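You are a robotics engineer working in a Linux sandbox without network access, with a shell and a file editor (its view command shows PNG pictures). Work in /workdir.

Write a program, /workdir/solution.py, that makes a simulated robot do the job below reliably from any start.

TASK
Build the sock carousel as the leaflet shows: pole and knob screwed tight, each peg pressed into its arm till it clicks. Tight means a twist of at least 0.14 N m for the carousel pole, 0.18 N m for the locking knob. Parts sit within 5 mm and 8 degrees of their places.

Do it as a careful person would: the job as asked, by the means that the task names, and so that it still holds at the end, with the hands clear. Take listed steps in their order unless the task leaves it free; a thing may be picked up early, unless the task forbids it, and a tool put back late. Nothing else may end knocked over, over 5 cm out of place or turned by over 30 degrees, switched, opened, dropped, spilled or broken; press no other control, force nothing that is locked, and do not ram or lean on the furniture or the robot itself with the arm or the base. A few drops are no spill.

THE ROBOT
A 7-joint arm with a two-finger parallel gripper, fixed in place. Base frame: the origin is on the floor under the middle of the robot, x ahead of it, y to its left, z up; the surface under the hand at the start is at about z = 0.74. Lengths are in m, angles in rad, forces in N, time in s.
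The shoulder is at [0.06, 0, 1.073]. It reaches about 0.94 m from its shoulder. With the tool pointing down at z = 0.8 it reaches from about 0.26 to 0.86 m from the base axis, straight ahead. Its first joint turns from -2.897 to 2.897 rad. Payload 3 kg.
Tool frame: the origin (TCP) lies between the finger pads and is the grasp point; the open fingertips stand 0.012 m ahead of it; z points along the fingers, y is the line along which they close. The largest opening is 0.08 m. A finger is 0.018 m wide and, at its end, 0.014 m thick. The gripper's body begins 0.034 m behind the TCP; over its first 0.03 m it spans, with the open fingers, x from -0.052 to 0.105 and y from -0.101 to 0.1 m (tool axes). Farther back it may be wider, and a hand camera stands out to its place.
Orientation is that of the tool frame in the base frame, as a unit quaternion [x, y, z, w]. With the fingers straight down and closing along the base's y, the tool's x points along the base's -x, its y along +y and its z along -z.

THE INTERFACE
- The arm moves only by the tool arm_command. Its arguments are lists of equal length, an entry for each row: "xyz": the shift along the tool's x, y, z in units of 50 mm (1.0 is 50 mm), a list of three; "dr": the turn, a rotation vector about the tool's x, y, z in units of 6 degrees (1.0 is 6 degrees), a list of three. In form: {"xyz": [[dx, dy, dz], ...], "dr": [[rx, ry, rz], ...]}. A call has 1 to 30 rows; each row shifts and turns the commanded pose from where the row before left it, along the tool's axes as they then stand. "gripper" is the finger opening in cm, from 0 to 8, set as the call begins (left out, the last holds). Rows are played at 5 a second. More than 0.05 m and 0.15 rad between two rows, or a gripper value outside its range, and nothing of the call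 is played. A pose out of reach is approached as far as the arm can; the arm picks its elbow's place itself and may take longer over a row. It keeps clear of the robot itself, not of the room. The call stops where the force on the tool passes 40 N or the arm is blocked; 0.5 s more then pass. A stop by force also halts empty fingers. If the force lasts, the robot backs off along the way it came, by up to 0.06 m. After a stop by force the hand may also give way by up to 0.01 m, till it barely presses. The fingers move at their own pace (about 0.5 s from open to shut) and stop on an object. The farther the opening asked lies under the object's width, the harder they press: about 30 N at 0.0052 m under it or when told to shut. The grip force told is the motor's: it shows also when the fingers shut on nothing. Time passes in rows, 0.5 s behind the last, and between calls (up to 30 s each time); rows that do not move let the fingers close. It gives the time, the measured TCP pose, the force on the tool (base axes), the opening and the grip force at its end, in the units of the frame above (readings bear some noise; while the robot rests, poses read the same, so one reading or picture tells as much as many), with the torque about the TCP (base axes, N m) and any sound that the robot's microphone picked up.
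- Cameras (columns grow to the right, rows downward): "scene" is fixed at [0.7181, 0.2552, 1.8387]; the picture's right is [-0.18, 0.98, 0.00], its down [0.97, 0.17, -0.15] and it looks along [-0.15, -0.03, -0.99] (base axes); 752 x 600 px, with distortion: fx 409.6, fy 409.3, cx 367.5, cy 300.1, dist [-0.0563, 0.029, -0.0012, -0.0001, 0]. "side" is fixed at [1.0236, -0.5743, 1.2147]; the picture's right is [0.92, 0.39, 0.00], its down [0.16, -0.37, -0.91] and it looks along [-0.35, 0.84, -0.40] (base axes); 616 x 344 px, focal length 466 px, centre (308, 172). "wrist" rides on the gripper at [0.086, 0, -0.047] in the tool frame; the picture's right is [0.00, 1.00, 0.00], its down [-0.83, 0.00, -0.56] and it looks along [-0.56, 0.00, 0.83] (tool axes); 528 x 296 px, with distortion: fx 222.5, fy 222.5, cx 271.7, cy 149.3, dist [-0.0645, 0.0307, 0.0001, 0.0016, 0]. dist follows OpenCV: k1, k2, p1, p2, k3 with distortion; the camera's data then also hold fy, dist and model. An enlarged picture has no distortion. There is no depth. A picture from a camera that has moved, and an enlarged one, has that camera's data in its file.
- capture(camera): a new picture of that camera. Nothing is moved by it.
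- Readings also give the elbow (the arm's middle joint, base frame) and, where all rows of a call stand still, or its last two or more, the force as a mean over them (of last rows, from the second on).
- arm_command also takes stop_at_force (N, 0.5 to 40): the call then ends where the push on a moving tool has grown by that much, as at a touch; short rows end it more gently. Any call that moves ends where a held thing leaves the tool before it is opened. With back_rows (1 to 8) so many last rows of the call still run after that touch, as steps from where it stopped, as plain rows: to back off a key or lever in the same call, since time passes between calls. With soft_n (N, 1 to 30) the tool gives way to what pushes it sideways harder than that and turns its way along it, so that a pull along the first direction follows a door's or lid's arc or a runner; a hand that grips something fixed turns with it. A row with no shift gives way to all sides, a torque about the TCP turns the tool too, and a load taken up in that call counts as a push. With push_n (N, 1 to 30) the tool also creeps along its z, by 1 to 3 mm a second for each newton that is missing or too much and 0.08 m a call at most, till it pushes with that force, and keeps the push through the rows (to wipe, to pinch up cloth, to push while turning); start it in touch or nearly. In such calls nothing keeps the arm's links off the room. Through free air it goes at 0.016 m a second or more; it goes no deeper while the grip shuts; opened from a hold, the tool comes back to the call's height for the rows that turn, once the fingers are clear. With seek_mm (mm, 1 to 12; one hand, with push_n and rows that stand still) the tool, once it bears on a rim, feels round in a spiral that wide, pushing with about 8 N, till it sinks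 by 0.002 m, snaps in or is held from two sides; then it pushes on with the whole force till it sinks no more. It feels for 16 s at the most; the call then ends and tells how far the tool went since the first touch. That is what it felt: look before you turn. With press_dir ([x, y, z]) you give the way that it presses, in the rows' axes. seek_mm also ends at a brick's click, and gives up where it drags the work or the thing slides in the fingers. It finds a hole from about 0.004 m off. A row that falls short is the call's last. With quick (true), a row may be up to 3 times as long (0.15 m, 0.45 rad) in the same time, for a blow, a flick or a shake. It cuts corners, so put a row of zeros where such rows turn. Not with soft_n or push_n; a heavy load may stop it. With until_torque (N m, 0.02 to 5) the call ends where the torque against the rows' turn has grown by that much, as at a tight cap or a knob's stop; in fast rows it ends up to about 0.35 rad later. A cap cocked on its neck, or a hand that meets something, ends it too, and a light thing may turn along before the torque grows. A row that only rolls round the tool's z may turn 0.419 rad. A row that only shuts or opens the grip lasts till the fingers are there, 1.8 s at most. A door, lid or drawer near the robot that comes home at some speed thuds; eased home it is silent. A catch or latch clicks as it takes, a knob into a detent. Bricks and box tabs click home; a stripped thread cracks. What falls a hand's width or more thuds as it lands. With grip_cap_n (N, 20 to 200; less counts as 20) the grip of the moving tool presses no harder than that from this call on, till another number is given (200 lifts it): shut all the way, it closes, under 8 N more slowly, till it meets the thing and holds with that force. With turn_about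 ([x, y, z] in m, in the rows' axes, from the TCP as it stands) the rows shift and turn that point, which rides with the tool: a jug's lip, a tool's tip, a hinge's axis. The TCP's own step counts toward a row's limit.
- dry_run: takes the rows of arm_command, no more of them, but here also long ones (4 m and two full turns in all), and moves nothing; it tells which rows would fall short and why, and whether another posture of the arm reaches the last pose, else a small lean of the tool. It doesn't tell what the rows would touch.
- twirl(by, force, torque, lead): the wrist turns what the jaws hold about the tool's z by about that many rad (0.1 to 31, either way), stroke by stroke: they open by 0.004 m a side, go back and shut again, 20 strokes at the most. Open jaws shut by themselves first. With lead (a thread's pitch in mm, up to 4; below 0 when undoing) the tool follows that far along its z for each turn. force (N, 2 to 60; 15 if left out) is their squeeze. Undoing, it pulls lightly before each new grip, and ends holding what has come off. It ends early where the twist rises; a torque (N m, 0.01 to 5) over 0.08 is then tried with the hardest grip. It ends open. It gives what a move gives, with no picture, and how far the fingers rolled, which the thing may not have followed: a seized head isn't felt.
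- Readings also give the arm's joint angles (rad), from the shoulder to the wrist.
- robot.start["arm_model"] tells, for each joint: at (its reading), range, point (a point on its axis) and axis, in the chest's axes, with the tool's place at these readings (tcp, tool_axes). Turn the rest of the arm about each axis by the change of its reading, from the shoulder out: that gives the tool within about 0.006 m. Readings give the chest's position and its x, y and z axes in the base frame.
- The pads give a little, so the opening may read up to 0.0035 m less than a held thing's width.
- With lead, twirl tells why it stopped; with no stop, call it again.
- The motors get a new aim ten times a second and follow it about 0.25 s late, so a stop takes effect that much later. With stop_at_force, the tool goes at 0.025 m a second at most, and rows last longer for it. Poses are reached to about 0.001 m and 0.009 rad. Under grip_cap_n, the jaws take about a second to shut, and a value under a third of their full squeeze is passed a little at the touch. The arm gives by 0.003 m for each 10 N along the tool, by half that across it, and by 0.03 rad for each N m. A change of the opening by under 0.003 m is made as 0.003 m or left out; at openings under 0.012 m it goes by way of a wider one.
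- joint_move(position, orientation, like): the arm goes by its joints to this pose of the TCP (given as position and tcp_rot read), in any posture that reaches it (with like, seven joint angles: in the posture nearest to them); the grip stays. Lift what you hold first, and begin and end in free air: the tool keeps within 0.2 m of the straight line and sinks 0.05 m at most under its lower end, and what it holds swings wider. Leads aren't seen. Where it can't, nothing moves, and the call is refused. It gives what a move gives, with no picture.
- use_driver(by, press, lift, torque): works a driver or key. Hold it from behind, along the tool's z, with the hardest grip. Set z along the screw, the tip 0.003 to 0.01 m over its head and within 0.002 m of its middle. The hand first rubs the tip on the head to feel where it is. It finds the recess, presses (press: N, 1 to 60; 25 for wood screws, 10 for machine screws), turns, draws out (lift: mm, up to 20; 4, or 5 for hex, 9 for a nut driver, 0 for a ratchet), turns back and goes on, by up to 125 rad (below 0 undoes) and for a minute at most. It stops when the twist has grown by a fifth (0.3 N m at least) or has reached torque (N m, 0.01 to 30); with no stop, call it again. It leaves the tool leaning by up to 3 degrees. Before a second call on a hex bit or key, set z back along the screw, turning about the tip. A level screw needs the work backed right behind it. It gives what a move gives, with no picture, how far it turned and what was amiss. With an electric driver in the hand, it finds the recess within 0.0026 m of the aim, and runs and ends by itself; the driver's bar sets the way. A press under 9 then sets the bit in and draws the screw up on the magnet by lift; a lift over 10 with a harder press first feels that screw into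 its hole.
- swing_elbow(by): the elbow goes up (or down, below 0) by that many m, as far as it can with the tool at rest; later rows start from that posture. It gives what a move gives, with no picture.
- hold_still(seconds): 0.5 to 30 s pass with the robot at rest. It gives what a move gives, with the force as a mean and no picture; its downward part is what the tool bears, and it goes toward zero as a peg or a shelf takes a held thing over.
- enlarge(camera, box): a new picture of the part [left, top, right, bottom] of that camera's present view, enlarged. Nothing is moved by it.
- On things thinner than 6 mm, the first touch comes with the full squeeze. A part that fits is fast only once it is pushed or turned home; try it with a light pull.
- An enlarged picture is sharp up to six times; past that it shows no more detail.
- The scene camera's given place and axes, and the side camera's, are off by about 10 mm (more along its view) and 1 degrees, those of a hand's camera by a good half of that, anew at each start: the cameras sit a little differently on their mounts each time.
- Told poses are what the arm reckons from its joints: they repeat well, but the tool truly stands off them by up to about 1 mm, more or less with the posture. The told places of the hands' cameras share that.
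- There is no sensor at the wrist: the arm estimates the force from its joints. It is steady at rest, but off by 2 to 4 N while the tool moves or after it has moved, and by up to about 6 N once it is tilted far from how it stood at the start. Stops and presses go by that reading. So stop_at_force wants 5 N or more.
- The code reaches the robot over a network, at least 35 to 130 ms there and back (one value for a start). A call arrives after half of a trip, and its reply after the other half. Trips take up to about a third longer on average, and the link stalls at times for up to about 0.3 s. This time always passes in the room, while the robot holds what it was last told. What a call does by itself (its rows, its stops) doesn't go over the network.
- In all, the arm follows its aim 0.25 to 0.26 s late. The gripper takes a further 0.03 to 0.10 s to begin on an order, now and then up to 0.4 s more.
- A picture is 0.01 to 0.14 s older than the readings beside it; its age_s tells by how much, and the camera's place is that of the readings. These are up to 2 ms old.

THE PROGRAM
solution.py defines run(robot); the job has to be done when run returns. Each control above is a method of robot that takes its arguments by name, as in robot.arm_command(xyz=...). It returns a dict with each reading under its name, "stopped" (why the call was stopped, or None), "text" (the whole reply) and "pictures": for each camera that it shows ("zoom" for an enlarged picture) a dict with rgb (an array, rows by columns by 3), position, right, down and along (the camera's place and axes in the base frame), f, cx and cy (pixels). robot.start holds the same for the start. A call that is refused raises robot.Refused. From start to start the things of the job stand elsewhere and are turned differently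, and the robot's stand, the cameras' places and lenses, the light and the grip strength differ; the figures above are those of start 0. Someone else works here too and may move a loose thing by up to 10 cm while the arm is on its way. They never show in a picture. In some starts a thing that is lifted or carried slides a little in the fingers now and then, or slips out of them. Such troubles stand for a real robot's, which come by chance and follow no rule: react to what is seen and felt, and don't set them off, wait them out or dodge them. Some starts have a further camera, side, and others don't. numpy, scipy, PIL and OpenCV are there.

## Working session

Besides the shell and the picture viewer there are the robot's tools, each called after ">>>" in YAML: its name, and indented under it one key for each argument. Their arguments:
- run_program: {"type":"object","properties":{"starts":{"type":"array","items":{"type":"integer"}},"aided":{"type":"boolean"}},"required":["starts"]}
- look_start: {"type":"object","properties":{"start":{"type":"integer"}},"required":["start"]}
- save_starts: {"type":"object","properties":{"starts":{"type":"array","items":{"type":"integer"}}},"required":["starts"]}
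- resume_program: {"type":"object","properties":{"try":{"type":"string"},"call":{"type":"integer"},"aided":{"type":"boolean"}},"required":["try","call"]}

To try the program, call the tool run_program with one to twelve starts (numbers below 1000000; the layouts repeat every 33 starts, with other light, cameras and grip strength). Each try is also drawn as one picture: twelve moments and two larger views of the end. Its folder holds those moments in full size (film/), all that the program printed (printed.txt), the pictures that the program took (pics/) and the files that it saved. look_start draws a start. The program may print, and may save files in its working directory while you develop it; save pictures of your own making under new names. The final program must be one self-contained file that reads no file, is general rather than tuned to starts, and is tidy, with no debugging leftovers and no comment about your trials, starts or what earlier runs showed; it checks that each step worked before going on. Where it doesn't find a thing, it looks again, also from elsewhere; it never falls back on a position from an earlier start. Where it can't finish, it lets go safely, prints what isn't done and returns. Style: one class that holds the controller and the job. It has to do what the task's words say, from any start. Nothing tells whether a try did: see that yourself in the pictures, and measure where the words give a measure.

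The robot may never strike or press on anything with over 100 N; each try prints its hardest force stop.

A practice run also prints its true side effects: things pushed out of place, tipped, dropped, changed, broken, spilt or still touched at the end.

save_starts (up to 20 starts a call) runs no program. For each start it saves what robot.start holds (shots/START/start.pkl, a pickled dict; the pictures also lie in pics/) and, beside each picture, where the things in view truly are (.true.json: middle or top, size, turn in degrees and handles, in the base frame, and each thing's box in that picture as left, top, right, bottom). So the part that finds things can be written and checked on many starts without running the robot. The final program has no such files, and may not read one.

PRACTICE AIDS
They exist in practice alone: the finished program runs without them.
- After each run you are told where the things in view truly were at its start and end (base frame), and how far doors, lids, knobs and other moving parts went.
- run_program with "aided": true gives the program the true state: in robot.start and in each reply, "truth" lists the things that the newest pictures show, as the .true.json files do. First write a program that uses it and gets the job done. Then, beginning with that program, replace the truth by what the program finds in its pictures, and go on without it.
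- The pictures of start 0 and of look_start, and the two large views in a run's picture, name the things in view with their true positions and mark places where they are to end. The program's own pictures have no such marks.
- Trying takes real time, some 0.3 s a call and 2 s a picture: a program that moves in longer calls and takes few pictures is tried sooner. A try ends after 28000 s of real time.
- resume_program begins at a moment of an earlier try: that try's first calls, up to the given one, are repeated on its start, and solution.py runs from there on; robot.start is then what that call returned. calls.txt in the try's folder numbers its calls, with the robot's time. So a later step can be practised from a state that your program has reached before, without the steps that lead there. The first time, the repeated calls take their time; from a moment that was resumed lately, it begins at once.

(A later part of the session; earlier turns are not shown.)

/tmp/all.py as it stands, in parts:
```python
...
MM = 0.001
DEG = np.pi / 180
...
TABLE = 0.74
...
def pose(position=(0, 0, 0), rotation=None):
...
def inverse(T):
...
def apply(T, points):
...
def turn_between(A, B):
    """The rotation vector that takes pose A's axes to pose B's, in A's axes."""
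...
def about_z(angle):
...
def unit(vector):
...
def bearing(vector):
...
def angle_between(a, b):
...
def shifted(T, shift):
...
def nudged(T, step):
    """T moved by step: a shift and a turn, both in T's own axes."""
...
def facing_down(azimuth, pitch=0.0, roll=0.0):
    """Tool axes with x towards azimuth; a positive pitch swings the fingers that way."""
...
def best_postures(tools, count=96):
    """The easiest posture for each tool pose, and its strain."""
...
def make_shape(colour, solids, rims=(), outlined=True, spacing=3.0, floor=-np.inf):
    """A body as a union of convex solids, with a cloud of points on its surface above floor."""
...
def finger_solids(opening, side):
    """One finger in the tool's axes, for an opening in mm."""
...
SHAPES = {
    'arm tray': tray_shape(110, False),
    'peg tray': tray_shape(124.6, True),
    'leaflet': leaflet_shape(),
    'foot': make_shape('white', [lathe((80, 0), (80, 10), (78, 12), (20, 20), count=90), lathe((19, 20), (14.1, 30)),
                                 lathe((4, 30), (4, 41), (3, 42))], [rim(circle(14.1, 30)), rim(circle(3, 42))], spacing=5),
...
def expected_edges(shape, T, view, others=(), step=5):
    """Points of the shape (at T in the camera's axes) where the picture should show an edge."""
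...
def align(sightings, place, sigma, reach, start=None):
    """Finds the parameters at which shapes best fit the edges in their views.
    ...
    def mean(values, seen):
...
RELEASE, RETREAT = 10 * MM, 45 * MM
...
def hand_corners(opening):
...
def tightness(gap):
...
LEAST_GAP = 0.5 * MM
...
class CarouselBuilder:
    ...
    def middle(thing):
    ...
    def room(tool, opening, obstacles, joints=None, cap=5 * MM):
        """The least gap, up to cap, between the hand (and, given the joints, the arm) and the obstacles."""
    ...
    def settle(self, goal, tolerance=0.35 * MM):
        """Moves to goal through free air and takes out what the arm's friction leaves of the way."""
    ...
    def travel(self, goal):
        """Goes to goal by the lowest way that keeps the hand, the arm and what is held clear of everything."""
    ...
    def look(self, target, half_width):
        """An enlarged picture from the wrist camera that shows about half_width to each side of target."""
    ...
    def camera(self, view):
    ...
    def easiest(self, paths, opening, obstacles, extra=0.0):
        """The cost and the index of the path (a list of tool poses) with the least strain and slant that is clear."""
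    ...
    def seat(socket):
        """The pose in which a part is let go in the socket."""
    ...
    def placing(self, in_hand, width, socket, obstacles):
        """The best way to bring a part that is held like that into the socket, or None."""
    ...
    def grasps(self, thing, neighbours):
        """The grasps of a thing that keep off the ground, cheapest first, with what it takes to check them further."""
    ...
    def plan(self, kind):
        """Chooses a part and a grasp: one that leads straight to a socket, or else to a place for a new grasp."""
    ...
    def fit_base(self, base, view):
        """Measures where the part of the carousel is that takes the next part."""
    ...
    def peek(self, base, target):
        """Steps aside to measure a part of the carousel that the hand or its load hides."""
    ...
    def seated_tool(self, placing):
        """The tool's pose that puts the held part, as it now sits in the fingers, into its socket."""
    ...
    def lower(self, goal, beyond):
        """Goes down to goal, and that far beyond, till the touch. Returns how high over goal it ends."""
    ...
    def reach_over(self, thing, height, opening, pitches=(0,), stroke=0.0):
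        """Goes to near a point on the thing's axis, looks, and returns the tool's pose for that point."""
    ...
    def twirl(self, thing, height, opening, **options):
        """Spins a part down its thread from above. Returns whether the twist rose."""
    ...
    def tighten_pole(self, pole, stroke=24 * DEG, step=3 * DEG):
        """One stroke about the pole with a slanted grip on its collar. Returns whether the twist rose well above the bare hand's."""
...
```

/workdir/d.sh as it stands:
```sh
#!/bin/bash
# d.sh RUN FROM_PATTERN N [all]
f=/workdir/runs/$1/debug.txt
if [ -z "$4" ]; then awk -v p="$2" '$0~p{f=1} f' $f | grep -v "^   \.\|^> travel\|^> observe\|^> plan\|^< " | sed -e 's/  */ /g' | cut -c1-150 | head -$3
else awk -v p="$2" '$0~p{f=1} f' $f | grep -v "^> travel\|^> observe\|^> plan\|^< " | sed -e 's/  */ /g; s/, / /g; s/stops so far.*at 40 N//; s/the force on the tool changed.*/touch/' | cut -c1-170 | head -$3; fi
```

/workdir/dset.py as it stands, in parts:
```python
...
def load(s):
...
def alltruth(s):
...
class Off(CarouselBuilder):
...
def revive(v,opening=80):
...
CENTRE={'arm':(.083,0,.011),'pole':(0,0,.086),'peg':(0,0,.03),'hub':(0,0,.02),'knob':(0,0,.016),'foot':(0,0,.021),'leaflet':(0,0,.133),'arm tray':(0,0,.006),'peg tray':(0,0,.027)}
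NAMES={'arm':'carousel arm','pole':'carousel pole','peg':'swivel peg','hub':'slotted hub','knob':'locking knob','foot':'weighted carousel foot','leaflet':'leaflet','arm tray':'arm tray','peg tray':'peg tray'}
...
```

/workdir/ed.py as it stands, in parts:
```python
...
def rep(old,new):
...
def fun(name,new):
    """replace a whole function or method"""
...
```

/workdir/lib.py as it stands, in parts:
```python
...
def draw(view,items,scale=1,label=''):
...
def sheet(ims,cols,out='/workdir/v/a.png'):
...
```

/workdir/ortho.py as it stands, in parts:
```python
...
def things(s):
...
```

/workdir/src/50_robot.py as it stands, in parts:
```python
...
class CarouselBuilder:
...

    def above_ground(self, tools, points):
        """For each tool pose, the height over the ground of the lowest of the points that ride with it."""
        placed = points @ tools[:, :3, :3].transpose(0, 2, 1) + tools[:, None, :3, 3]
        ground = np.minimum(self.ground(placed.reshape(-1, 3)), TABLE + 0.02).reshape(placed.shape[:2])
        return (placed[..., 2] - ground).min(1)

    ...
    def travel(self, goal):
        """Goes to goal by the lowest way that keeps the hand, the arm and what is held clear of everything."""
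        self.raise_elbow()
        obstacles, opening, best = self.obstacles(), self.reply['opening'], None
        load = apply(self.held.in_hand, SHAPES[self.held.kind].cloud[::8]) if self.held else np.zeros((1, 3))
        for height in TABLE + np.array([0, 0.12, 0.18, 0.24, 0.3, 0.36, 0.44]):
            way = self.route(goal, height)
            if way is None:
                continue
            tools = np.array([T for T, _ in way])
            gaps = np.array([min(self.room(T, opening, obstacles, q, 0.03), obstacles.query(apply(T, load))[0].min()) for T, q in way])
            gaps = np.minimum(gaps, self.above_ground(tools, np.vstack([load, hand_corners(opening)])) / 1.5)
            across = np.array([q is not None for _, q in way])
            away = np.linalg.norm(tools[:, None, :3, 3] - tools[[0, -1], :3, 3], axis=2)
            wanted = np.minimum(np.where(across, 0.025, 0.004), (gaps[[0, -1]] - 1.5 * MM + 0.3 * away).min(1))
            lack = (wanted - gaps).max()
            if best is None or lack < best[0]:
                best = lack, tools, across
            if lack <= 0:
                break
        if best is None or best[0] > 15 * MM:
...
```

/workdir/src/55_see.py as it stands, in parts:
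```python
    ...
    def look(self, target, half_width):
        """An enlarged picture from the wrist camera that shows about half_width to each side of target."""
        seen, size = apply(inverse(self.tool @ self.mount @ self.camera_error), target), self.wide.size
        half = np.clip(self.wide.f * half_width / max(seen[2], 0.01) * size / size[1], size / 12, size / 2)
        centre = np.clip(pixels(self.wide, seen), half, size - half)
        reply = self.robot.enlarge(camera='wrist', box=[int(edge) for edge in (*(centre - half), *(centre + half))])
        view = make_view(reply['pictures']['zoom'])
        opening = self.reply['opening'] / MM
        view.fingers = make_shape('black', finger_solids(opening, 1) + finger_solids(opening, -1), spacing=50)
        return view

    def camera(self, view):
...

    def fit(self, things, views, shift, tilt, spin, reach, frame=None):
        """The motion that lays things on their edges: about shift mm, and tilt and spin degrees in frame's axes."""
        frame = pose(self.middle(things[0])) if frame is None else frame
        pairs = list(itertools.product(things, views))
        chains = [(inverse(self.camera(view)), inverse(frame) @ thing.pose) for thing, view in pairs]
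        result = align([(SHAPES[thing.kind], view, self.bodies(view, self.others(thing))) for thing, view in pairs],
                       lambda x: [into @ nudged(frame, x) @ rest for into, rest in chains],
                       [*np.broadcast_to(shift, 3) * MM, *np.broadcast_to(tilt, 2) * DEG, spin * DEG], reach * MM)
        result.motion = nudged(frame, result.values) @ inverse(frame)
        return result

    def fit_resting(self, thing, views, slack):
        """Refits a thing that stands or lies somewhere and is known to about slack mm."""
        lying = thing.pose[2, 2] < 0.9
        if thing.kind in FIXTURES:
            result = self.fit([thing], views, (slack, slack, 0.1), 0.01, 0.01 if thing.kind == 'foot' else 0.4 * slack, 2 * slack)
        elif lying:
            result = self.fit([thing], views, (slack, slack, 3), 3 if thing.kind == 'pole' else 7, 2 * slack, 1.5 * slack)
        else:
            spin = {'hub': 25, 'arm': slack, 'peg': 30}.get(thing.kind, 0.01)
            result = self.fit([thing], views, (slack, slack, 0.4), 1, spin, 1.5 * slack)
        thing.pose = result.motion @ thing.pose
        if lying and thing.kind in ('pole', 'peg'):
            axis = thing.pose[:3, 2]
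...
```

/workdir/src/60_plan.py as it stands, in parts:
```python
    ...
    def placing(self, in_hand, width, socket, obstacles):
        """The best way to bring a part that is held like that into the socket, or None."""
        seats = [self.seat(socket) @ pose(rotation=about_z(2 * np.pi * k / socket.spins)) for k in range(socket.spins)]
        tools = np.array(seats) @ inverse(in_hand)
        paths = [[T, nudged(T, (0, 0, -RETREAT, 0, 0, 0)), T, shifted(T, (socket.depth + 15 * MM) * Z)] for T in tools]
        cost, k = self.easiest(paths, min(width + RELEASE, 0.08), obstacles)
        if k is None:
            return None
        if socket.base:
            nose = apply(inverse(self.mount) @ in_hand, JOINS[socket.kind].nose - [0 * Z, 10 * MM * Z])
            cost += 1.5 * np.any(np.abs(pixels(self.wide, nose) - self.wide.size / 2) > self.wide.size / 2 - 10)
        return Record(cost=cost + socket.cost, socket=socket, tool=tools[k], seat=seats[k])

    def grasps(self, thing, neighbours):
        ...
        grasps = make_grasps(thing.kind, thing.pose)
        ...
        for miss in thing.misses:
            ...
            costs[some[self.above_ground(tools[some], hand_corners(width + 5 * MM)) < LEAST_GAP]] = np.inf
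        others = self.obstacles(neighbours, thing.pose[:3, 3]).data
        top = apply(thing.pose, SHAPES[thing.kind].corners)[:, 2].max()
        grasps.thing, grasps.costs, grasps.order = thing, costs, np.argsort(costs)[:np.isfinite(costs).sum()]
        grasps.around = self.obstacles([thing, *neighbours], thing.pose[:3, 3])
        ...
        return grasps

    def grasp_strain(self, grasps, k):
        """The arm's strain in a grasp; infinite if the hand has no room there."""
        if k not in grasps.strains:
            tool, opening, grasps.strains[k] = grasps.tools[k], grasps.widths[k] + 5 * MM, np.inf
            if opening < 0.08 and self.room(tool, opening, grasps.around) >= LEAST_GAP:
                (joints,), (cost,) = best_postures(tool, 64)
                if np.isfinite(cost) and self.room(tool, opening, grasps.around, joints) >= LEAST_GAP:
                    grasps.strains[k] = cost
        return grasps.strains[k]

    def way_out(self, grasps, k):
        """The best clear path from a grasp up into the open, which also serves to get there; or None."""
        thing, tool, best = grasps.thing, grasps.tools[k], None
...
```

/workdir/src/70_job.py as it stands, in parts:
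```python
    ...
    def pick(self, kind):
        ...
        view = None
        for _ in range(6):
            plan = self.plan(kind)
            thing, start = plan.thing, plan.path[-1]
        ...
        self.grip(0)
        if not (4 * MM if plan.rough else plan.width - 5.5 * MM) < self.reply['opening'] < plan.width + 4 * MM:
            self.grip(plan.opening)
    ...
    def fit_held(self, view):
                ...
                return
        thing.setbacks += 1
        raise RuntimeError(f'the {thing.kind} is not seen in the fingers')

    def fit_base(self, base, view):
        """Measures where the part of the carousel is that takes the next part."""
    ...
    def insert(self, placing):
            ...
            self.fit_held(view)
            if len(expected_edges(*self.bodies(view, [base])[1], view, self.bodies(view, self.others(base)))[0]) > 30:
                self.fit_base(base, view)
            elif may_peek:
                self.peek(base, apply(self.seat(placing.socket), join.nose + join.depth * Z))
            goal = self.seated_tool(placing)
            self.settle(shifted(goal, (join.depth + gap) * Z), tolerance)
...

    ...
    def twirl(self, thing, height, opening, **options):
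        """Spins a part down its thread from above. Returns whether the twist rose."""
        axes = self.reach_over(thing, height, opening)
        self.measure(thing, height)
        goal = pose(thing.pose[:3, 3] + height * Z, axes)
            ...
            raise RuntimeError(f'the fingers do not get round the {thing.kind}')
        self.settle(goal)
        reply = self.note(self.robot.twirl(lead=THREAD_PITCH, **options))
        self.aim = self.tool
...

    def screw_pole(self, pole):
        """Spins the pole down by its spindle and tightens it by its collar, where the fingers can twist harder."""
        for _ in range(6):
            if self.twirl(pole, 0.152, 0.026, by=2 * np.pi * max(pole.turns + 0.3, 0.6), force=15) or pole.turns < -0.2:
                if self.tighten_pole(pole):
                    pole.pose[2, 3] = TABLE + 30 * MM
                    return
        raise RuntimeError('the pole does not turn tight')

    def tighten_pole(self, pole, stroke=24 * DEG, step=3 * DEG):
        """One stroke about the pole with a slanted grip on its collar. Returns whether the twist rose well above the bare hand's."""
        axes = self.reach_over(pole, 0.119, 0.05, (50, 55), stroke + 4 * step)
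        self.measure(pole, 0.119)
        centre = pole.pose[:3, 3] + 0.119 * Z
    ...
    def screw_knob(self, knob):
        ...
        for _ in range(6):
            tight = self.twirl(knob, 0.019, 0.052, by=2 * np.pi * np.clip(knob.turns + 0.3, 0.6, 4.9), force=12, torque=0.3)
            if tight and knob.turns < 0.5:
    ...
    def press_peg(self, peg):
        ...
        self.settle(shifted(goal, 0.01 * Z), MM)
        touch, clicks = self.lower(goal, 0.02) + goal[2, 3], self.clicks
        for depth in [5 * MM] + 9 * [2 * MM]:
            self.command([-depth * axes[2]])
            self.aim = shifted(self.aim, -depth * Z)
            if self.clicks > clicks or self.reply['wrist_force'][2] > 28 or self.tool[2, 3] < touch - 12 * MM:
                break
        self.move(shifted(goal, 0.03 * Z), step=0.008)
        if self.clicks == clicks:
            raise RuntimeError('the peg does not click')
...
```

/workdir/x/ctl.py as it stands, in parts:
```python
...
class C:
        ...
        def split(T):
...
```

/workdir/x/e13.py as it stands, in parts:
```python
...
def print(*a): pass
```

View /workdir/v/a.png

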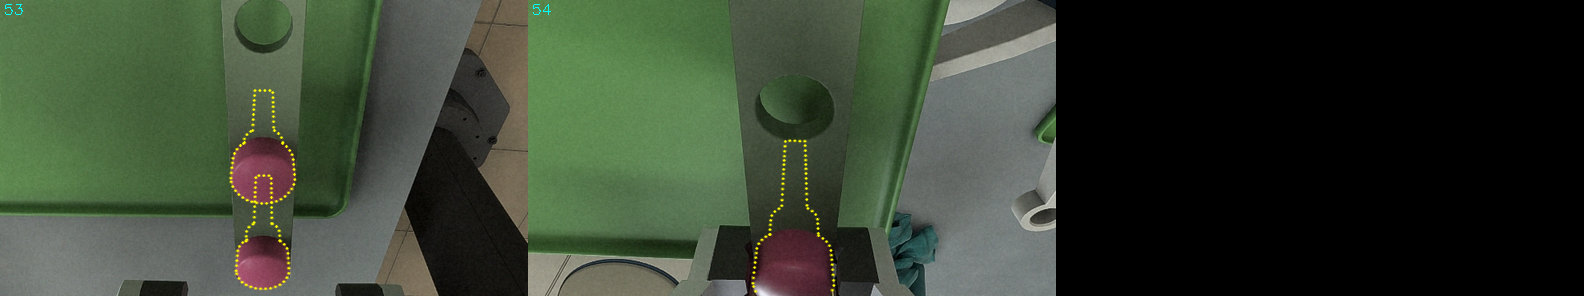

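```bash
cd /workdir && ./d.sh 024_start4 "attach pole" 16; ./d.sh 024_start1 "> insert" 9; ./d.sh 024_start3 " 72[0-9][.][0-9] \\\\[" 200 | grep -B12 -A2 "not seen in" | grep -v "^>\|fit peg \[[0-9]*,"| head -50; grep -B5 "not seen on" runs/024_start6/debug.txt | grep -v "^   \." | cut -c1-140;  grep -A6 -m1 "> tighten" runs/024_start6/debug.txt | grep -v "^   \." | cut -c1-140
```

```text
> attach pole
> pick pole
 plan pole [753. 128. 757.] c1.7 slant 23 lean 0 w22 o36 2 in_hand [72.5 0. 36.8]
look 10
 fit pole [10] match [0.99] n 106 [ 0.9 -0.2 0.9] [-0.2 -0.2 0.3] at [811.7 173.7 755.4] tilt 87.6
 fit pole [9, 10] match [0.92 0.99] n 165 [-0. 0. -0.2] [-0.4 0.1 -0. ] at [811.7 173.7 754.7] tilt 87.2
 plan pole [754. 128. 758.] c1.2 slant 23 lean 0 w22 o36 2 in_hand [72.3 -0. 37.2]
> insert
look 11
look 12
 fit pole [11, 12] match [0.98 0.96] n 216 [ 1.3 -2.1 -0.2] [-0. 0.2 -4.2] at [486.5 316.6 796.9] tilt 4.1
> peek foot
look 13
 fit foot [13] match [0.] n 0 [0. 0. 0.] [0. 0. 0.] at [477.9 314. 740. ] tilt 0.0
 fit foot [13] match [0.] n 0 [0. 0. 0.] [0. 0. 0.] at [477.9 314. 740. ] tilt 0.0
> locate_carousel
> insert
look 12
look 13
 fit pole [12, 13] match [1. 1.] n 202 [ 0.7 -1.4 0.2] [-0.2 0.1 -0.4] at [305.7 587.2 795.3] tilt 0.6
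> peek foot
look 14
 fit foot [14] match [0.] n 0 [0. 0. 0.] [0. 0. 0.] at [304.1 587.5 740. ] tilt 0.0
 fit foot [14] match [0.] n 0 [0. 0. 0.] [0. 0. 0.] at [304.1 587.5 740. ] tilt 0.0
> locate_carousel
 plan peg [668. 63. 754.] c1.3 slant 30 lean 0 w22 o36 2 in_hand [40.9 0. 38.1]
look 63
 fit peg [63] match [0.64] n 83 [1.1 1.3 1.4] [2.6 8.5 4. ] at [656.5 29.3 750. ] tilt 82.4
 fit peg [63] match [0.98] n 81 [-0.3 -1.5 1.2] [-2.3 -0.8 -1.3] at [615.2 88.9 750.2] tilt 82.3
 found peg [668.8 64.7 754.8] tilt 83 merit 1.57
 plan peg [669. 65. 755.] c0.8 slant 23 lean 0 w22 o36 2 in_hand [45.2 0. 28.6]
look 64
 fit peg [64] match [0.46] n 57 [ 0.8 0.4 -0. ] [ 0.1 -1.2 -0.3] at [517.7 266. 916.2] tilt 0.9
 fit peg [64] match [0.46] n 59 [1.1 0.1 0. ] [ 0.1 -1.2 2.4] at [515.6 265.9 916.2] tilt 2.5
! insert RuntimeError('the peg is not seen in the fingers')
look 65
 fit peg [65] match [0.47] n 58 [ 0.6 0.5 -0.2] [-0.1 0. 0.7] at [516.9 264.9 917.5] tilt 0.8
 fit peg [65] match [0.51] n 59 [ 0.8 0.3 -0.2] [-0.1 0.2 2.8] at [515.3 264.7 917.6] tilt 2.8
! insert RuntimeError('the peg is not seen in the fingers')
 plan peg [268. 602. 755.] c0.9 slant 23 lean 0 w22 o36 2 in_hand [44.9 0. 29.2]
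look 66
 fit peg [66] match [0.61] n 83 [-1.1 0.1 1.2] [6.9 0.3 2.2] at [229.9 601.1 750.9] tilt 82.5
 found peg [267.3 601.6 755.7] tilt 83 merit 1.60
 plan peg [267. 602. 756.] c0.7 slant 38 lean 0 w22 o36 2 in_hand [37.2 -0. 39.4]
look 67
 fit peg [67] match [0.38] n 56 [-0.5 -0.1 0. ] [ 0.1 -0.4 0.4] at [515.6 265.2 918.1] tilt 0.4
 fit peg [67] match [0.36] n 55 [-1. 0.3 0. ] [ 0.1 -0.3 1.3] at [514.3 264.6 918.2] tilt 1.1
! insert RuntimeError('the peg is not seen in the fingers')
look 68
 fit peg [68] match [0.38] n 55 [-0.1 0.1 -0.2] [-0. -0.2 0.2] at [517. 265.8 917.7] tilt 0.0
 fit peg [68] match [0.41] n 61 [ 0.5 -4.1 0.1] [ 0.1 -0.7 -11. ] at [530. 271.1 920.8] tilt 11.2
! insert RuntimeError('the peg is not seen in the fingers')
> view_from 0.36
> travel
look 19
  fit foot [19] match [1.] n 57 [ 6.5 -5.7 -0. ] [0.  0.  0.1] at [373.  593.4 739.7] tilt 0.0
! tighten_pole RuntimeError('the pole is not seen on the carousel')
> tighten_pole pole
> travel
look 18
  fit pole [18] match [0.19] n 54 [-1.5  3.3 -0.8] [-0. -0.  0.] at [364.  603.  769.8] tilt 0.0
  fit pole [18] match [0.14] n 58 [-7.5  4.4  0.2] [-0. -0.  0.] at [358.  604.1 770.8] tilt 0.0
```

```bash
cd /workdir && cat > lv.py <<'EOF'
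from dset import *
# usage: lv.py RUN n n RUN n ...  -> views with their fits ('12r' = raw)
ims=[]
for a in sys.argv[1:]:
    if '_' in a: L=pickle.load(open(f'runs/{a}/log.pkl','rb'));continue
    n=int(a.rstrip('r'));v=revive(L[n]['view']);last={}
    for k,T,m in v.fits: last[(k,tuple(np.round(apply(T,SHAPES[k].cloud.mean(0))/.03)))]=(k,T,m)
    ims.append(draw(v,[] if 'r' in a else [(SHAPES[k],T) for k,T,m in last.values()],1,f'{n}'))
sheet(ims,min(len(ims),3 if len(ims)!=4 else 2))
EOF
python lv.py 024_start3 63 64 67r 66 024_start4 11 12; ./d.sh 024_start6 "screw_pole" 32 a | grep "rolled\|fit\|Mz" | cut -c1-200 | tail -14
```

```text
 fit pole [17] match [0.82] n 93 [-1. 0.4 -0.5] [ 0. 0. -0.] at [365.5 599.7 771.1] tilt 0.0
 .36 159.1 [365.8 599.4 947.9] F [1.0 -1.9 0.5] Mz 0.03 o 0.026 q [1.4 0.5 -0.4 1.7 0.2 1.0 1.5]
 .37 160.7 [365.2 599.6 922.6] F [2.2 0.7 0.1] Mz 0.05 o 0.026 q [1.4 0.6 -0.4 1.7 0.3 0.9 1.5]
 .38 161.6 [365.2 599.5 922.7] F [2.2 0.7 0.1] Mz 0.05 o 0.026 q [1.4 0.6 -0.4 1.7 0.3 0.9 1.5]
 .39 162.4 [365.2 599.5 922.6] F [2.1 0.6 0.0] Mz 0.05 o 0.026 q [1.4 0.6 -0.4 1.7 0.3 0.9 1.5]
 .40 163.2 [365.2 599.5 922.6] F [1.7 0.6 0.4] Mz -0.02 o 0.026 q [1.4 0.6 -0.4 1.7 0.3 0.9 1.5]
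 .41 164.0 [365.1 599.4 923.6] F [1.1 0.2 0.4] Mz -0.03 o 0.026 q [1.4 0.6 -0.4 1.7 0.3 0.9 1.5]
 .42 198.3 [369. 601.5 922.6] F [1.8 -1.2 -0.8] Mz -0.04 o 0.0204 q [0.9 0.6 0.3 1.7 -0.1 0.9 -0.4] fingers rolled: 7.295 strokes: 4
 .43 199.3 [369. 601.5 922.6] F [1.8 -1.2 -0.8] Mz -0.05 o 0.0264 q [0.9 0.6 0.3 1.7 -0.1 0.9 -0.4]
 .44 200.4 [368. 602.1 968.3] F [1.4 0.2 -2.2] Mz -0.03 o 0.0264 q [0.9 0.5 0.3 1.7 -0.1 1.0 -0.4]
 .45 201.4 [369.1 601.7 968.3] F [1.8 0.3 -1.6] Mz -0.07 o 0.0504 q [0.9 0.5 0.3 1.7 -0.1 1.0 -0.4]
 .46 207.3 [399.7 599.8 919.7] F [1.3 -1.7 1.0] Mz 0.02 o 0.0504 q [0.8 1.1 0.2 0.9 0.5 1.8 0.9]
 fit pole [18] match [0.19] n 54 [-1.5 3.3 -0.8] [-0. -0. 0.] at [364. 603. 769.8] tilt 0.0
 fit pole [18] match [0.14] n 58 [-7.5 4.4 0.2] [-0. -0. 0.] at [358. 604.1 770.8] tilt 0.0
```

View /workdir/v/a.png

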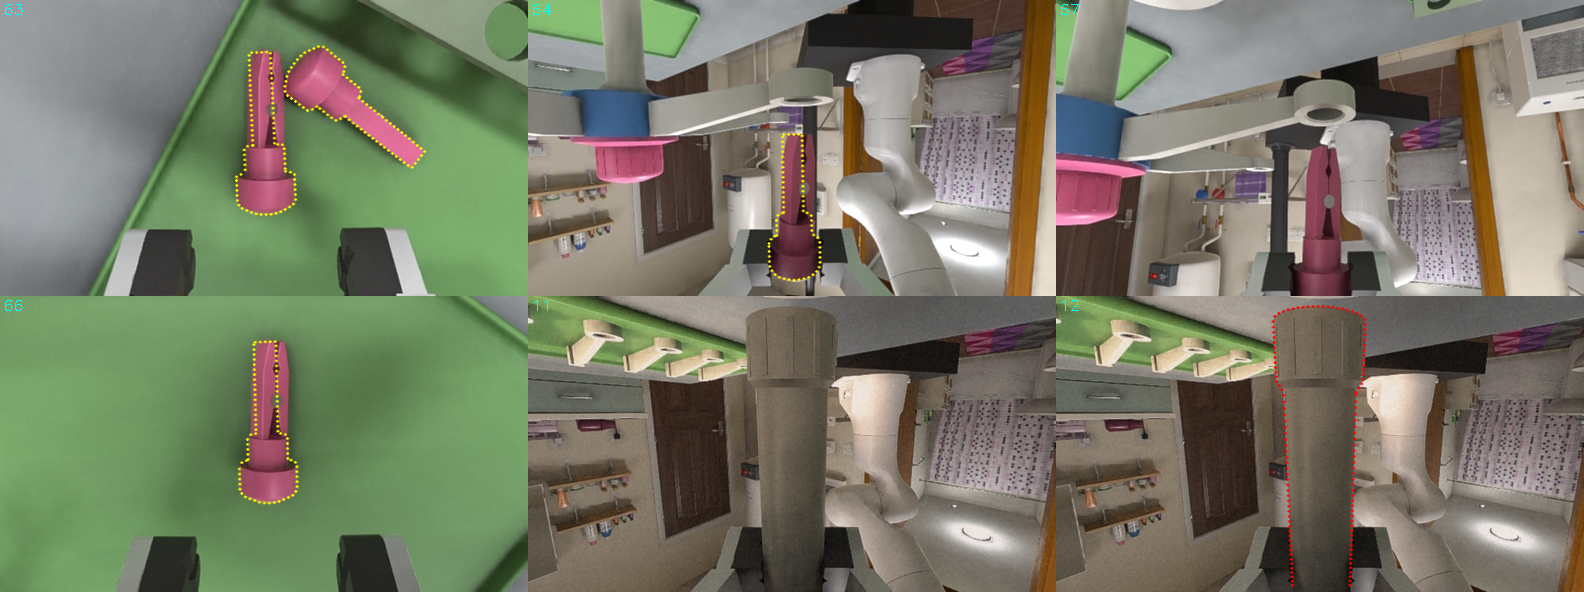

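```bash
cd /workdir && for s in 2 3 6 11; do echo "== $s"; grep "fingers rolled" runs/024_start$s/debug.txt | sed 's/F \[[^]]*\]//; s/  */ /g' | cut -c1-190;  awk '/> tighten_pole/{f=1} /> attach hub/{f=0} f' runs/024_start$s/debug.txt | grep -o "Mz [^ ]* o [^ ]*" | awk '{printf "%s%s ", $2, ($4<0.04?"*":"")}'; echo; grep -c "first touch" runs/024_start$s/debug.txt; done
```

```text
== 2
 .40 160.6 [344.8 492.6 922.5] Mz -0.06 o 0.0199 q [0.9, 0.3, 0.2, 2.1, -0.1, 0.7, 1.9] fingers rolled: 19.897 strokes: 7
 .47 206.7 [344. 491.7 920.7] Mz -0.06 o 0.0199 q [0.7, 0.3, 0.4, 2.1, -0.2, 0.7, 0.5] fingers rolled: 5.166 strokes: 5 stopped: it turns too hard, or the strokes slip, at about 0.46 N m
 .180 537.2 [347.8 492.2 940.5] Mz -0.17 o 0.0581 q [1.7, 0.3, -0.7, 2.1, 0.3, 0.8, 2.1] fingers rolled: 20.595 strokes: 7
 .187 610.1 [347.1 491.7 936.6] Mz 0.02 o 0.0577 q [1.8, 0.3, -0.7, 2.1, 0.3, 0.8, 2.1] fingers rolled: 16.406 strokes: 6
 .197 643.5 [346.9 491.7 936.5] Mz -0.19 o 0.0577 q [1.5, 0.3, -0.4, 2.1, 0.2, 0.8, -0.6] fingers rolled: 0.768 strokes: 3 stopped: the twist at the wrist rose to the torque asked for
-0.21 0.14 0.04 -0.06 -0.11 -0.02 -0.12 0.08* 0.16* 0.44* 0.46* 0.58* -0.09 -0.01 
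3
== 3
 .43 155.6 [442.2 372.1 922.8] Mz 0.14 o 0.02 q [0.6, 0.2, 0.2, 2.3, -0.1, 0.7, 1.7] fingers rolled: 19.722 strokes: 7
 .53 199.1 [440.1 371. 922.6] Mz 0.05 o 0.0205 q [0.4, 0.2, 0.4, 2.3, -0.1, 0.7, -0.5] fingers rolled: 7.295 strokes: 4
 .184 519.0 [442.4 378.9 941.7] Mz -0.09 o 0.057 q [0.6, 0.2, 0.2, 2.2, -0.0, 0.8, 1.8] fingers rolled: 19.548 strokes: 7
 .191 588.3 [441.5 379.2 937.7] Mz 0.29 o 0.0581 q [0.6, 0.2, 0.2, 2.2, -0.1, 0.8, 1.8] fingers rolled: 15.882 strokes: 6
 .198 628.5 [441.9 379.7 937.9] Mz 0.04 o 0.0572 q [0.3, 0.2, 0.5, 2.2, -0.1, 0.7, -1.0] fingers rolled: 2.461 strokes: 4 stopped: the twist at the wrist rose to the torque asked for
0.17 0.14 0.4 0.38 0.0 0.2 0.26 0.29* 0.38* 0.42* 0.48* 0.33* 0.47* 0.4* 0.61* 0.16 0.17 
1
== 6
 .32 153.2 [366.2 599.3 923.6] Mz -0.02 o 0.02 q [1.5, 0.6, -0.4, 1.7, 0.3, 0.9, 2.1] fingers rolled: 19.722 strokes: 7
 .42 198.3 [369. 601.5 922.6] Mz -0.04 o 0.0204 q [0.9, 0.6, 0.3, 1.7, -0.1, 0.9, -0.4] fingers rolled: 7.295 strokes: 4
 .53 246.7 [373.7 591.8 921.9] Mz 0.04 o 0.02 q [1.1, 0.5, -0.0, 1.7, 0.0, 0.9, 1.9] fingers rolled: 3.77 strokes: 4
 .192 571.6 [370.9 593.1 942.2] Mz 0.07 o 0.057 q [1.1, 0.5, 0.0, 1.7, -0.0, 0.9, 1.9] fingers rolled: 18.85 strokes: 7
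 .202 645.2 [371. 592.8 937.6] Mz 0.04 o 0.0572 q [1.0, 0.5, 0.1, 1.7, -0.0, 0.9, 1.8] fingers rolled: 15.882 strokes: 6
 .209 677.9 [371.2 593. 937.9] Mz 0.07 o 0.058 q [0.9, 0.5, 0.3, 1.7, -0.2, 0.9, 0.7] fingers rolled: 2.461 strokes: 3 stopped: the twist at the wrist rose to the torque asked for
-0.07 0.02 0.09 0.1* -0.03* 0.01* 0.03* 0.02* 0.04* 0.04* 0.07* 0.06 0.0 0.1 0.0 0.07 0.17 0.03 0.06* 0.56* 0.5* 0.4* 0.45* 0.0 0.09 
1
== 11
 .33 129.9 [467.8 412.4 922.7] Mz -0.03 o 0.0199 q [1.4, 0.4, -0.7, 2.1, 0.3, 0.8, 2.1] fingers rolled: 17.977 strokes: 7
 .40 193.7 [468.8 412.8 921.5] Mz 0.11 o 0.0199 q [0.8, 0.3, -0.0, 2.1, 0.0, 0.7, -0.4] fingers rolled: 7.278 strokes: 7 stopped: it turns too hard, or the strokes slip, at about 0.36 N m
 .166 499.3 [468.9 411.4 941.5] Mz 0.11 o 0.0574 q [1.5, 0.3, -0.7, 2.1, 0.3, 0.8, 2.1] fingers rolled: 17.977 strokes: 7
 .173 570.8 [468.8 411.4 937.8] Mz -0.03 o 0.0577 q [0.9, 0.3, -0.1, 2.1, 0.0, 0.8, 2.1] fingers rolled: 16.406 strokes: 6
 .182 622.2 [469. 411.6 938. ] Mz 0.16 o 0.057 q [0.4, 0.3, 0.4, 2.1, -0.1, 0.8, -1.0] fingers rolled: 3.386 strokes: 5 stopped: the twist at the wrist rose to the torque asked for
0.07 0.1 -0.09 -0.07 -0.19 -0.1 -0.05 0.06* 0.38* 0.59* 0.43* 0.36* -0.11 -0.05 
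1
```

```bash
cd /workdir && python - <<'EOF'
from ed import *
fun('grasp_strain','''
    def grasp_strain(self, grasps, k):
        """The arm's strain in a grasp; infinite if the hand has no room there, open or shut."""
        if k not in grasps.strains:
            tool, opening, grasps.strains[k] = grasps.tools[k], grasps.widths[k] + 5 * MM, np.inf
            if opening < 0.08 and self.room(tool, opening, grasps.around) >= LEAST_GAP:
                gap = self.room(tool, opening - 6 * MM, grasps.beside)
                (joints,), (cost,) = best_postures(tool, 64)
                if np.isfinite(cost) and min(gap, self.room(tool, opening, grasps.around, joints)) >= LEAST_GAP:
                    grasps.strains[k] = cost + tightness(gap)
        return grasps.strains[k]
''')
rep('''        others = self.obstacles(neighbours, thing.pose[:3, 3]).data
        top = apply(thing.pose, SHAPES[thing.kind].corners)[:, 2].max()
''','''        grasps.beside = self.obstacles(neighbours, thing.pose[:3, 3])
        others, top = grasps.beside.data, apply(thing.pose, SHAPES[thing.kind].corners)[:, 2].max()
''')
rep('''        if not (4 * MM if plan.rough else plan.width - 5.5 * MM) < self.reply['opening'] < plan.width + 4 * MM:''',
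'''        exact = not plan.rough and plan.width > 11.5 * MM
        if not (plan.width - 3.5 * MM if exact else 4 * MM) < self.reply['opening'] < plan.width + (1.2 if exact else 4) * MM:''')
fun('fit','''
    def fit(self, things, views, shift, tilt, spin, reach, frame=None):
        """The motion that lays things on their edges: about shift mm, and tilt and spin degrees in frame's axes.

        A peg's roll about its own axis shows in its outline but matters to nothing else, so it is left out.
        """
        frame = pose(self.middle(things[0])) if frame is None else frame
        pairs = list(itertools.product(things, views))
        chains = [(inverse(self.camera(view)), inverse(frame) @ thing.pose) for thing, view in pairs]
        sightings = [(SHAPES[thing.kind], view, self.bodies(view, self.others(thing))) for thing, view in pairs]
        sigma = [*np.broadcast_to(shift, 3) * MM, *np.broadcast_to(tilt, 2) * DEG, spin * DEG]

        def rolled(roll, play):
            def place(x):
                moved, own = nudged(frame, x), pose(rotation=about_z(roll * DEG + x[6]))
                return [into @ moved @ rest @ own for into, rest in chains]
            return align(sightings, place, sigma + [play * DEG], reach * MM)

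        rolls = [(roll, 20) for roll in (5, 50, 90, 130)] if things[0].kind == 'peg' else [(0, 0.01)]
        result = max(itertools.starmap(rolled, rolls), key=lambda option: option.match)
        result.motion = nudged(frame, result.values) @ inverse(frame)
        return result
''')
fun('view_from','''
    def view_from(self, target, distance, direction=-Z, like=None):
        """Takes the camera to where it sees target, past what is held, from about that distance and direction."""
        sight, tools, costs = self.mount[:3, :3] @ unit((0.4 if self.held else 0, -0.08, 1)), [], []
        like, weight = (self.aim, 0.08) if like is None else (like, 1.5)
        for azimuth, pitch, part in itertools.product(np.arange(0, 360, 20) * DEG, np.arange(-10, 65, 10) * DEG, (1, 0.85, 1.2)):
            axes = facing_down(azimuth, pitch)
            tools.append(pose(target - axes @ (part * distance * sight + self.mount[:3, 3]), axes))
            costs.append(3 * angle_between(axes @ sight, direction) ** 2 + 0.3 * (part != 1)
                         + weight * np.linalg.norm(turn_between(like, tools[-1])) ** 2)
        joints, strains = best_postures(tools, 48)
        costs, obstacles = 2 * strains + costs, self.obstacles()
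        costs[self.above_ground(np.array(tools), np.vstack([self.load(), hand_corners(0.08)])) < 0.04] = np.inf
        for k in np.argsort(costs)[:np.isfinite(costs).sum()]:
            if self.leeway(tools[k], obstacles, joints[k]) > 0.02:
                return self.travel(tools[k])
        raise RuntimeError('there is no place to look from')

    def in_sight(self, thing, tool):
        """Whether the camera would see enough of the thing, past the fingers and their load, from that tool pose."""
        view = Record(**{**vars(self.wide), 'told': tool @ self.mount, 'fingers': self.fingers()})
        bodies = self.bodies(view, [Record(kind=self.held.kind, pose=tool @ self.held.in_hand), *self.others(thing, self.held), thing])
        return len(expected_edges(*bodies[-1], view, bodies[:-1])[0]) > 25
''')
rep('''        opening = self.reply['opening'] / MM
        view.fingers = make_shape('black', finger_solids(opening, 1) + finger_solids(opening, -1), spacing=50)
        return view
''','''        view.fingers = self.fingers()
        return view

    def fingers(self):
        opening = self.reply['opening'] / MM
        return make_shape('black', finger_solids(opening, 1) + finger_solids(opening, -1), spacing=50)
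''')
rep('''    def above_ground(self''','''    def load(self):
        """Points of the held part in the tool's axes."""
        return apply(self.held.in_hand, SHAPES[self.held.kind].cloud[::8]) if self.held else np.zeros((1, 3))

    def leeway(self, tool, obstacles, joints):
        """The least gap, up to 3 cm, between the robot with its load and the obstacles."""
        return min(self.room(tool, self.reply['opening'], obstacles, joints, 0.03), obstacles.query(apply(tool, self.load()))[0].min())

    def above_ground(self''')
rep('''        obstacles, opening, best = self.obstacles(), self.reply['opening'], None
        load = apply(self.held.in_hand, SHAPES[self.held.kind].cloud[::8]) if self.held else np.zeros((1, 3))
''','''        obstacles, riding, best = self.obstacles(), np.vstack([self.load(), hand_corners(self.reply['opening'])]), None
''')
rep('''            gaps = np.array([min(self.room(T, opening, obstacles, q, 0.03), obstacles.query(apply(T, load))[0].min()) for T, q in way])
            gaps = np.minimum(gaps, self.above_ground(tools, np.vstack([load, hand_corners(opening)])) / 1.5)
''','''            gaps = np.minimum([self.leeway(T, obstacles, q) for T, q in way], self.above_ground(tools, riding) / 1.5)
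''')
fun('peek','')
rep('''        thing.setbacks += 1
        self.travel(shifted(placing.tool, (join.depth + 15 * MM) * Z))
        for gap, tolerance, may_peek in ((8 * MM, 3 * MM, True), (3 * MM, 0.35 * MM, False)):
''','''        thing.setbacks, self.clicks = thing.setbacks + 1, 0
        if not self.in_sight(base, shifted(placing.tool, (join.depth + 15 * MM) * Z)):
            mouth = apply(placing.seat, join.nose + join.depth * Z)
            self.view_from(mouth, 0.17, like=placing.tool)
            self.fit_base(base, self.look(mouth, 0.07))
        self.travel(shifted(self.seated_tool(placing), (join.depth + 15 * MM) * Z))
        for gap, tolerance in ((8 * MM, 3 * MM), (3 * MM, 0.35 * MM)):
''')
rep('''            if len(expected_edges(*self.bodies(view, [base])[1], view, self.bodies(view, self.others(base)))[0]) > 30:
                self.fit_base(base, view)
            elif may_peek:
                self.peek(base, apply(self.seat(placing.socket), join.nose + join.depth * Z))
''','''            if self.in_sight(base, self.tool):
                self.fit_base(base, view)
''')
rep('''        touch, clicks = self.lower(goal, 0.02) + goal[2, 3], self.clicks
''','''        touch = self.lower(goal, 0.02) + goal[2, 3]
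''')
rep("if self.clicks > clicks or","if self.clicks or")
rep("        if self.clicks == clicks:","        if not self.clicks:")
rep('''        tools = np.array(seats) @ inverse(in_hand)
''','''        drops = np.zeros(len(seats)) if socket.base else np.array([0, 3, 7]) * MM
        seats = seats if socket.base else [shifted(seats[0], drop * Z) for drop in drops]
        tools = np.array(seats) @ inverse(in_hand)
''')
rep("cost, k = self.easiest(paths, min(width + RELEASE, 0.08), obstacles)","cost, k = self.easiest(paths, min(width + RELEASE, 0.08), obstacles, 200 * drops)")
fun('screw_pole','''
    def screw_pole(self, pole):
        """Spins the pole down by its spindle to just short of the thread's end, and tightens it by its wider collar."""
        for spare in (0, 0, 0.3, 0.6, 1.5):
            while pole.turns > 0.1:
                if self.twirl(pole, 0.152, 0.026, by=2 * np.pi * (pole.turns - 0.05), force=15):
                    break
            if self.tighten_pole(pole):
                pole.pose[2, 3] = TABLE + 30 * MM
                return
            pole.turns = spare
        raise RuntimeError('the pole does not turn tight')
''')
rep("stroke=24 * DEG, step=3 * DEG","stroke=51 * DEG, step=3 * DEG")
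rep("axes = self.reach_over(thing, height, opening)\n","axes = self.reach_over(thing, height, opening, stroke=2.6)\n")
rep("        self.settle(goal)\n","        self.settle(goal, 0.6 * MM)\n")
rep("np.clip(knob.turns + 0.3, 0.6, 4.9)","min(max(knob.turns + 0.08, 0.08 - knob.turns), 4.9)")
rep('''        for _ in range(6):
            tight''','''        for _ in range(8):
            tight''')
EOF
cat > t2.py <<'EOF'
from dset import *
# calibration with and without the far survey view; errors of parts seen in later views
for r in sys.argv[1:]:
    s=int(r.split('start')[1]);L=pickle.load(open(f'runs/{r}/log.pkl','rb'));th=alltruth(s)
    n=next(i for i,e in enumerate(L) if not np.allclose(e['error'],np.eye(4)));centre=[T for k,T in L[n]['things'] if k=='foot'][0][:3,3]
    for name,idx in (('six',list(range(n-6,n))),('seven',list(range(n-7,n)))):
        views=[revive(L[i]['view']) for i in idx];c=Off();E=L[n]['error'];values=np.r_[E[:3,3],turn_between(np.eye(4),E),0,0]
        for reach in (.004,.002):
            res=align([(SHAPES['foot'],v,c.bodies(v,[])) for v in views],lambda x:[inverse(nudged(v.told,x))@pose(centre+(x[6],x[7],0)) for v in views],[.005]*3+[.008]*3+[.01]*2,reach,values);values=res.values
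        c.camera_error=nudged(np.eye(4),values);out=[]
        for i in range(n,min(len(L),45)):
            c.things=[Record(kind=k,pose=T) for k,T in L[i+1 if i<n+2 else i]['things']];v=revive(L[i]['view']);d=[]
            for t in c.things:
                if t.kind in('hub','knob','arm') and t.pose[2,3]<.75 and any(f[0]==t.kind for f in v.fits):
                    t.pose=pose(np.append(t.pose[:2,3],.744),about_z(bearing(t.pose[:3,0])));q=c.fit([t],[v],(3,3,.01),.01,2,5)
                    if q.match>.7 and q.count>40:
                        p=apply(q.motion@t.pose,CENTRE[t.kind]);e=min((p-x['centre'] for x in th if NAMES[t.kind] in x['name']),key=np.linalg.norm);a=bearing(L[i]['tool'][:3,0]);d.append((e@about_z(a))[:2]*1e3)
            if d and len(out)<7: out.append(np.median(d,0).round(1).tolist())
        print(s,name,(values[:3]*1e3).round(1),(values[3:6]/DEG).round(2),res.matches.min().round(2),out)
EOF
python t2.py 024_start2 024_start3 024_start6 024_start11
```

```text
2 six [-3.9  4.7 -6.1] [-0.77 -0.47  0.74] 0.68 [[0.5, -0.6], [2.5, -1.7], [1.4, 1.6], [0.9, 1.0], [4.6, 0.1], [4.1, 0.6], [0.7, -0.7]]
2 seven [-4.1  4.6 -6.1] [-0.79 -0.41  0.73] 0.68 [[0.5, -0.7], [2.4, -1.9], [1.4, 1.7], [0.9, 1.1], [4.5, -0.2], [4.0, 0.4], [-0.1, -0.7]]
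3 six [ 0.6 -2.4 -6. ] [-0.25  0.47  0.06] 0.83 [[-0.2, 1.1], [-0.7, 1.2], [0.0, -0.8], [0.7, 0.6], [-2.1, 2.0], [-2.3, 2.0], [-1.7, 2.3]]
3 seven [ 0.6 -2.3 -6. ] [-0.24  0.46  0.07] 0.83 [[-0.2, 1.2], [-0.6, 1.2], [0.0, -0.8], [0.7, 0.6], [-2.0, 2.0], [-2.2, 2.1], [-1.6, 2.3]]
6 six [ 7.3 -2.9  7.3] [-0.7  -0.06  0.09] 0.85 [[-0.9, -0.9], [-1.1, 0.1], [0.1, 0.1], [1.8, -0.1], [-0.4, 0.7], [-0.6, 0.8], [-1.8, 0.5]]
6 seven [ 7.3 -2.9  7.3] [-0.7  -0.06  0.09] 0.85 [[-0.9, -0.9], [-1.0, 0.1], [0.1, 0.1], [1.8, -0.1], [-0.4, 0.7], [-0.6, 0.8], [-1.8, 0.5]]
11 six [ 0.2 -4.4 -4.1] [-0.22 -0.57 -0.68] 0.87 [[-2.3, -0.9], [-2.6, -0.1], [1.7, -0.2], [-1.7, 1.2], [-1.7, 1.3], [1.1, -1.3], [1.0, -1.4]]
11 seven [ 0.2 -4.4 -4.1] [-0.21 -0.58 -0.67] 0.82 [[-2.3, -0.9], [-2.6, -0.1], [1.7, -0.2], [-1.7, 1.2], [-1.7, 1.3], [1.1, -1.3], [1.0, -1.3]]
```

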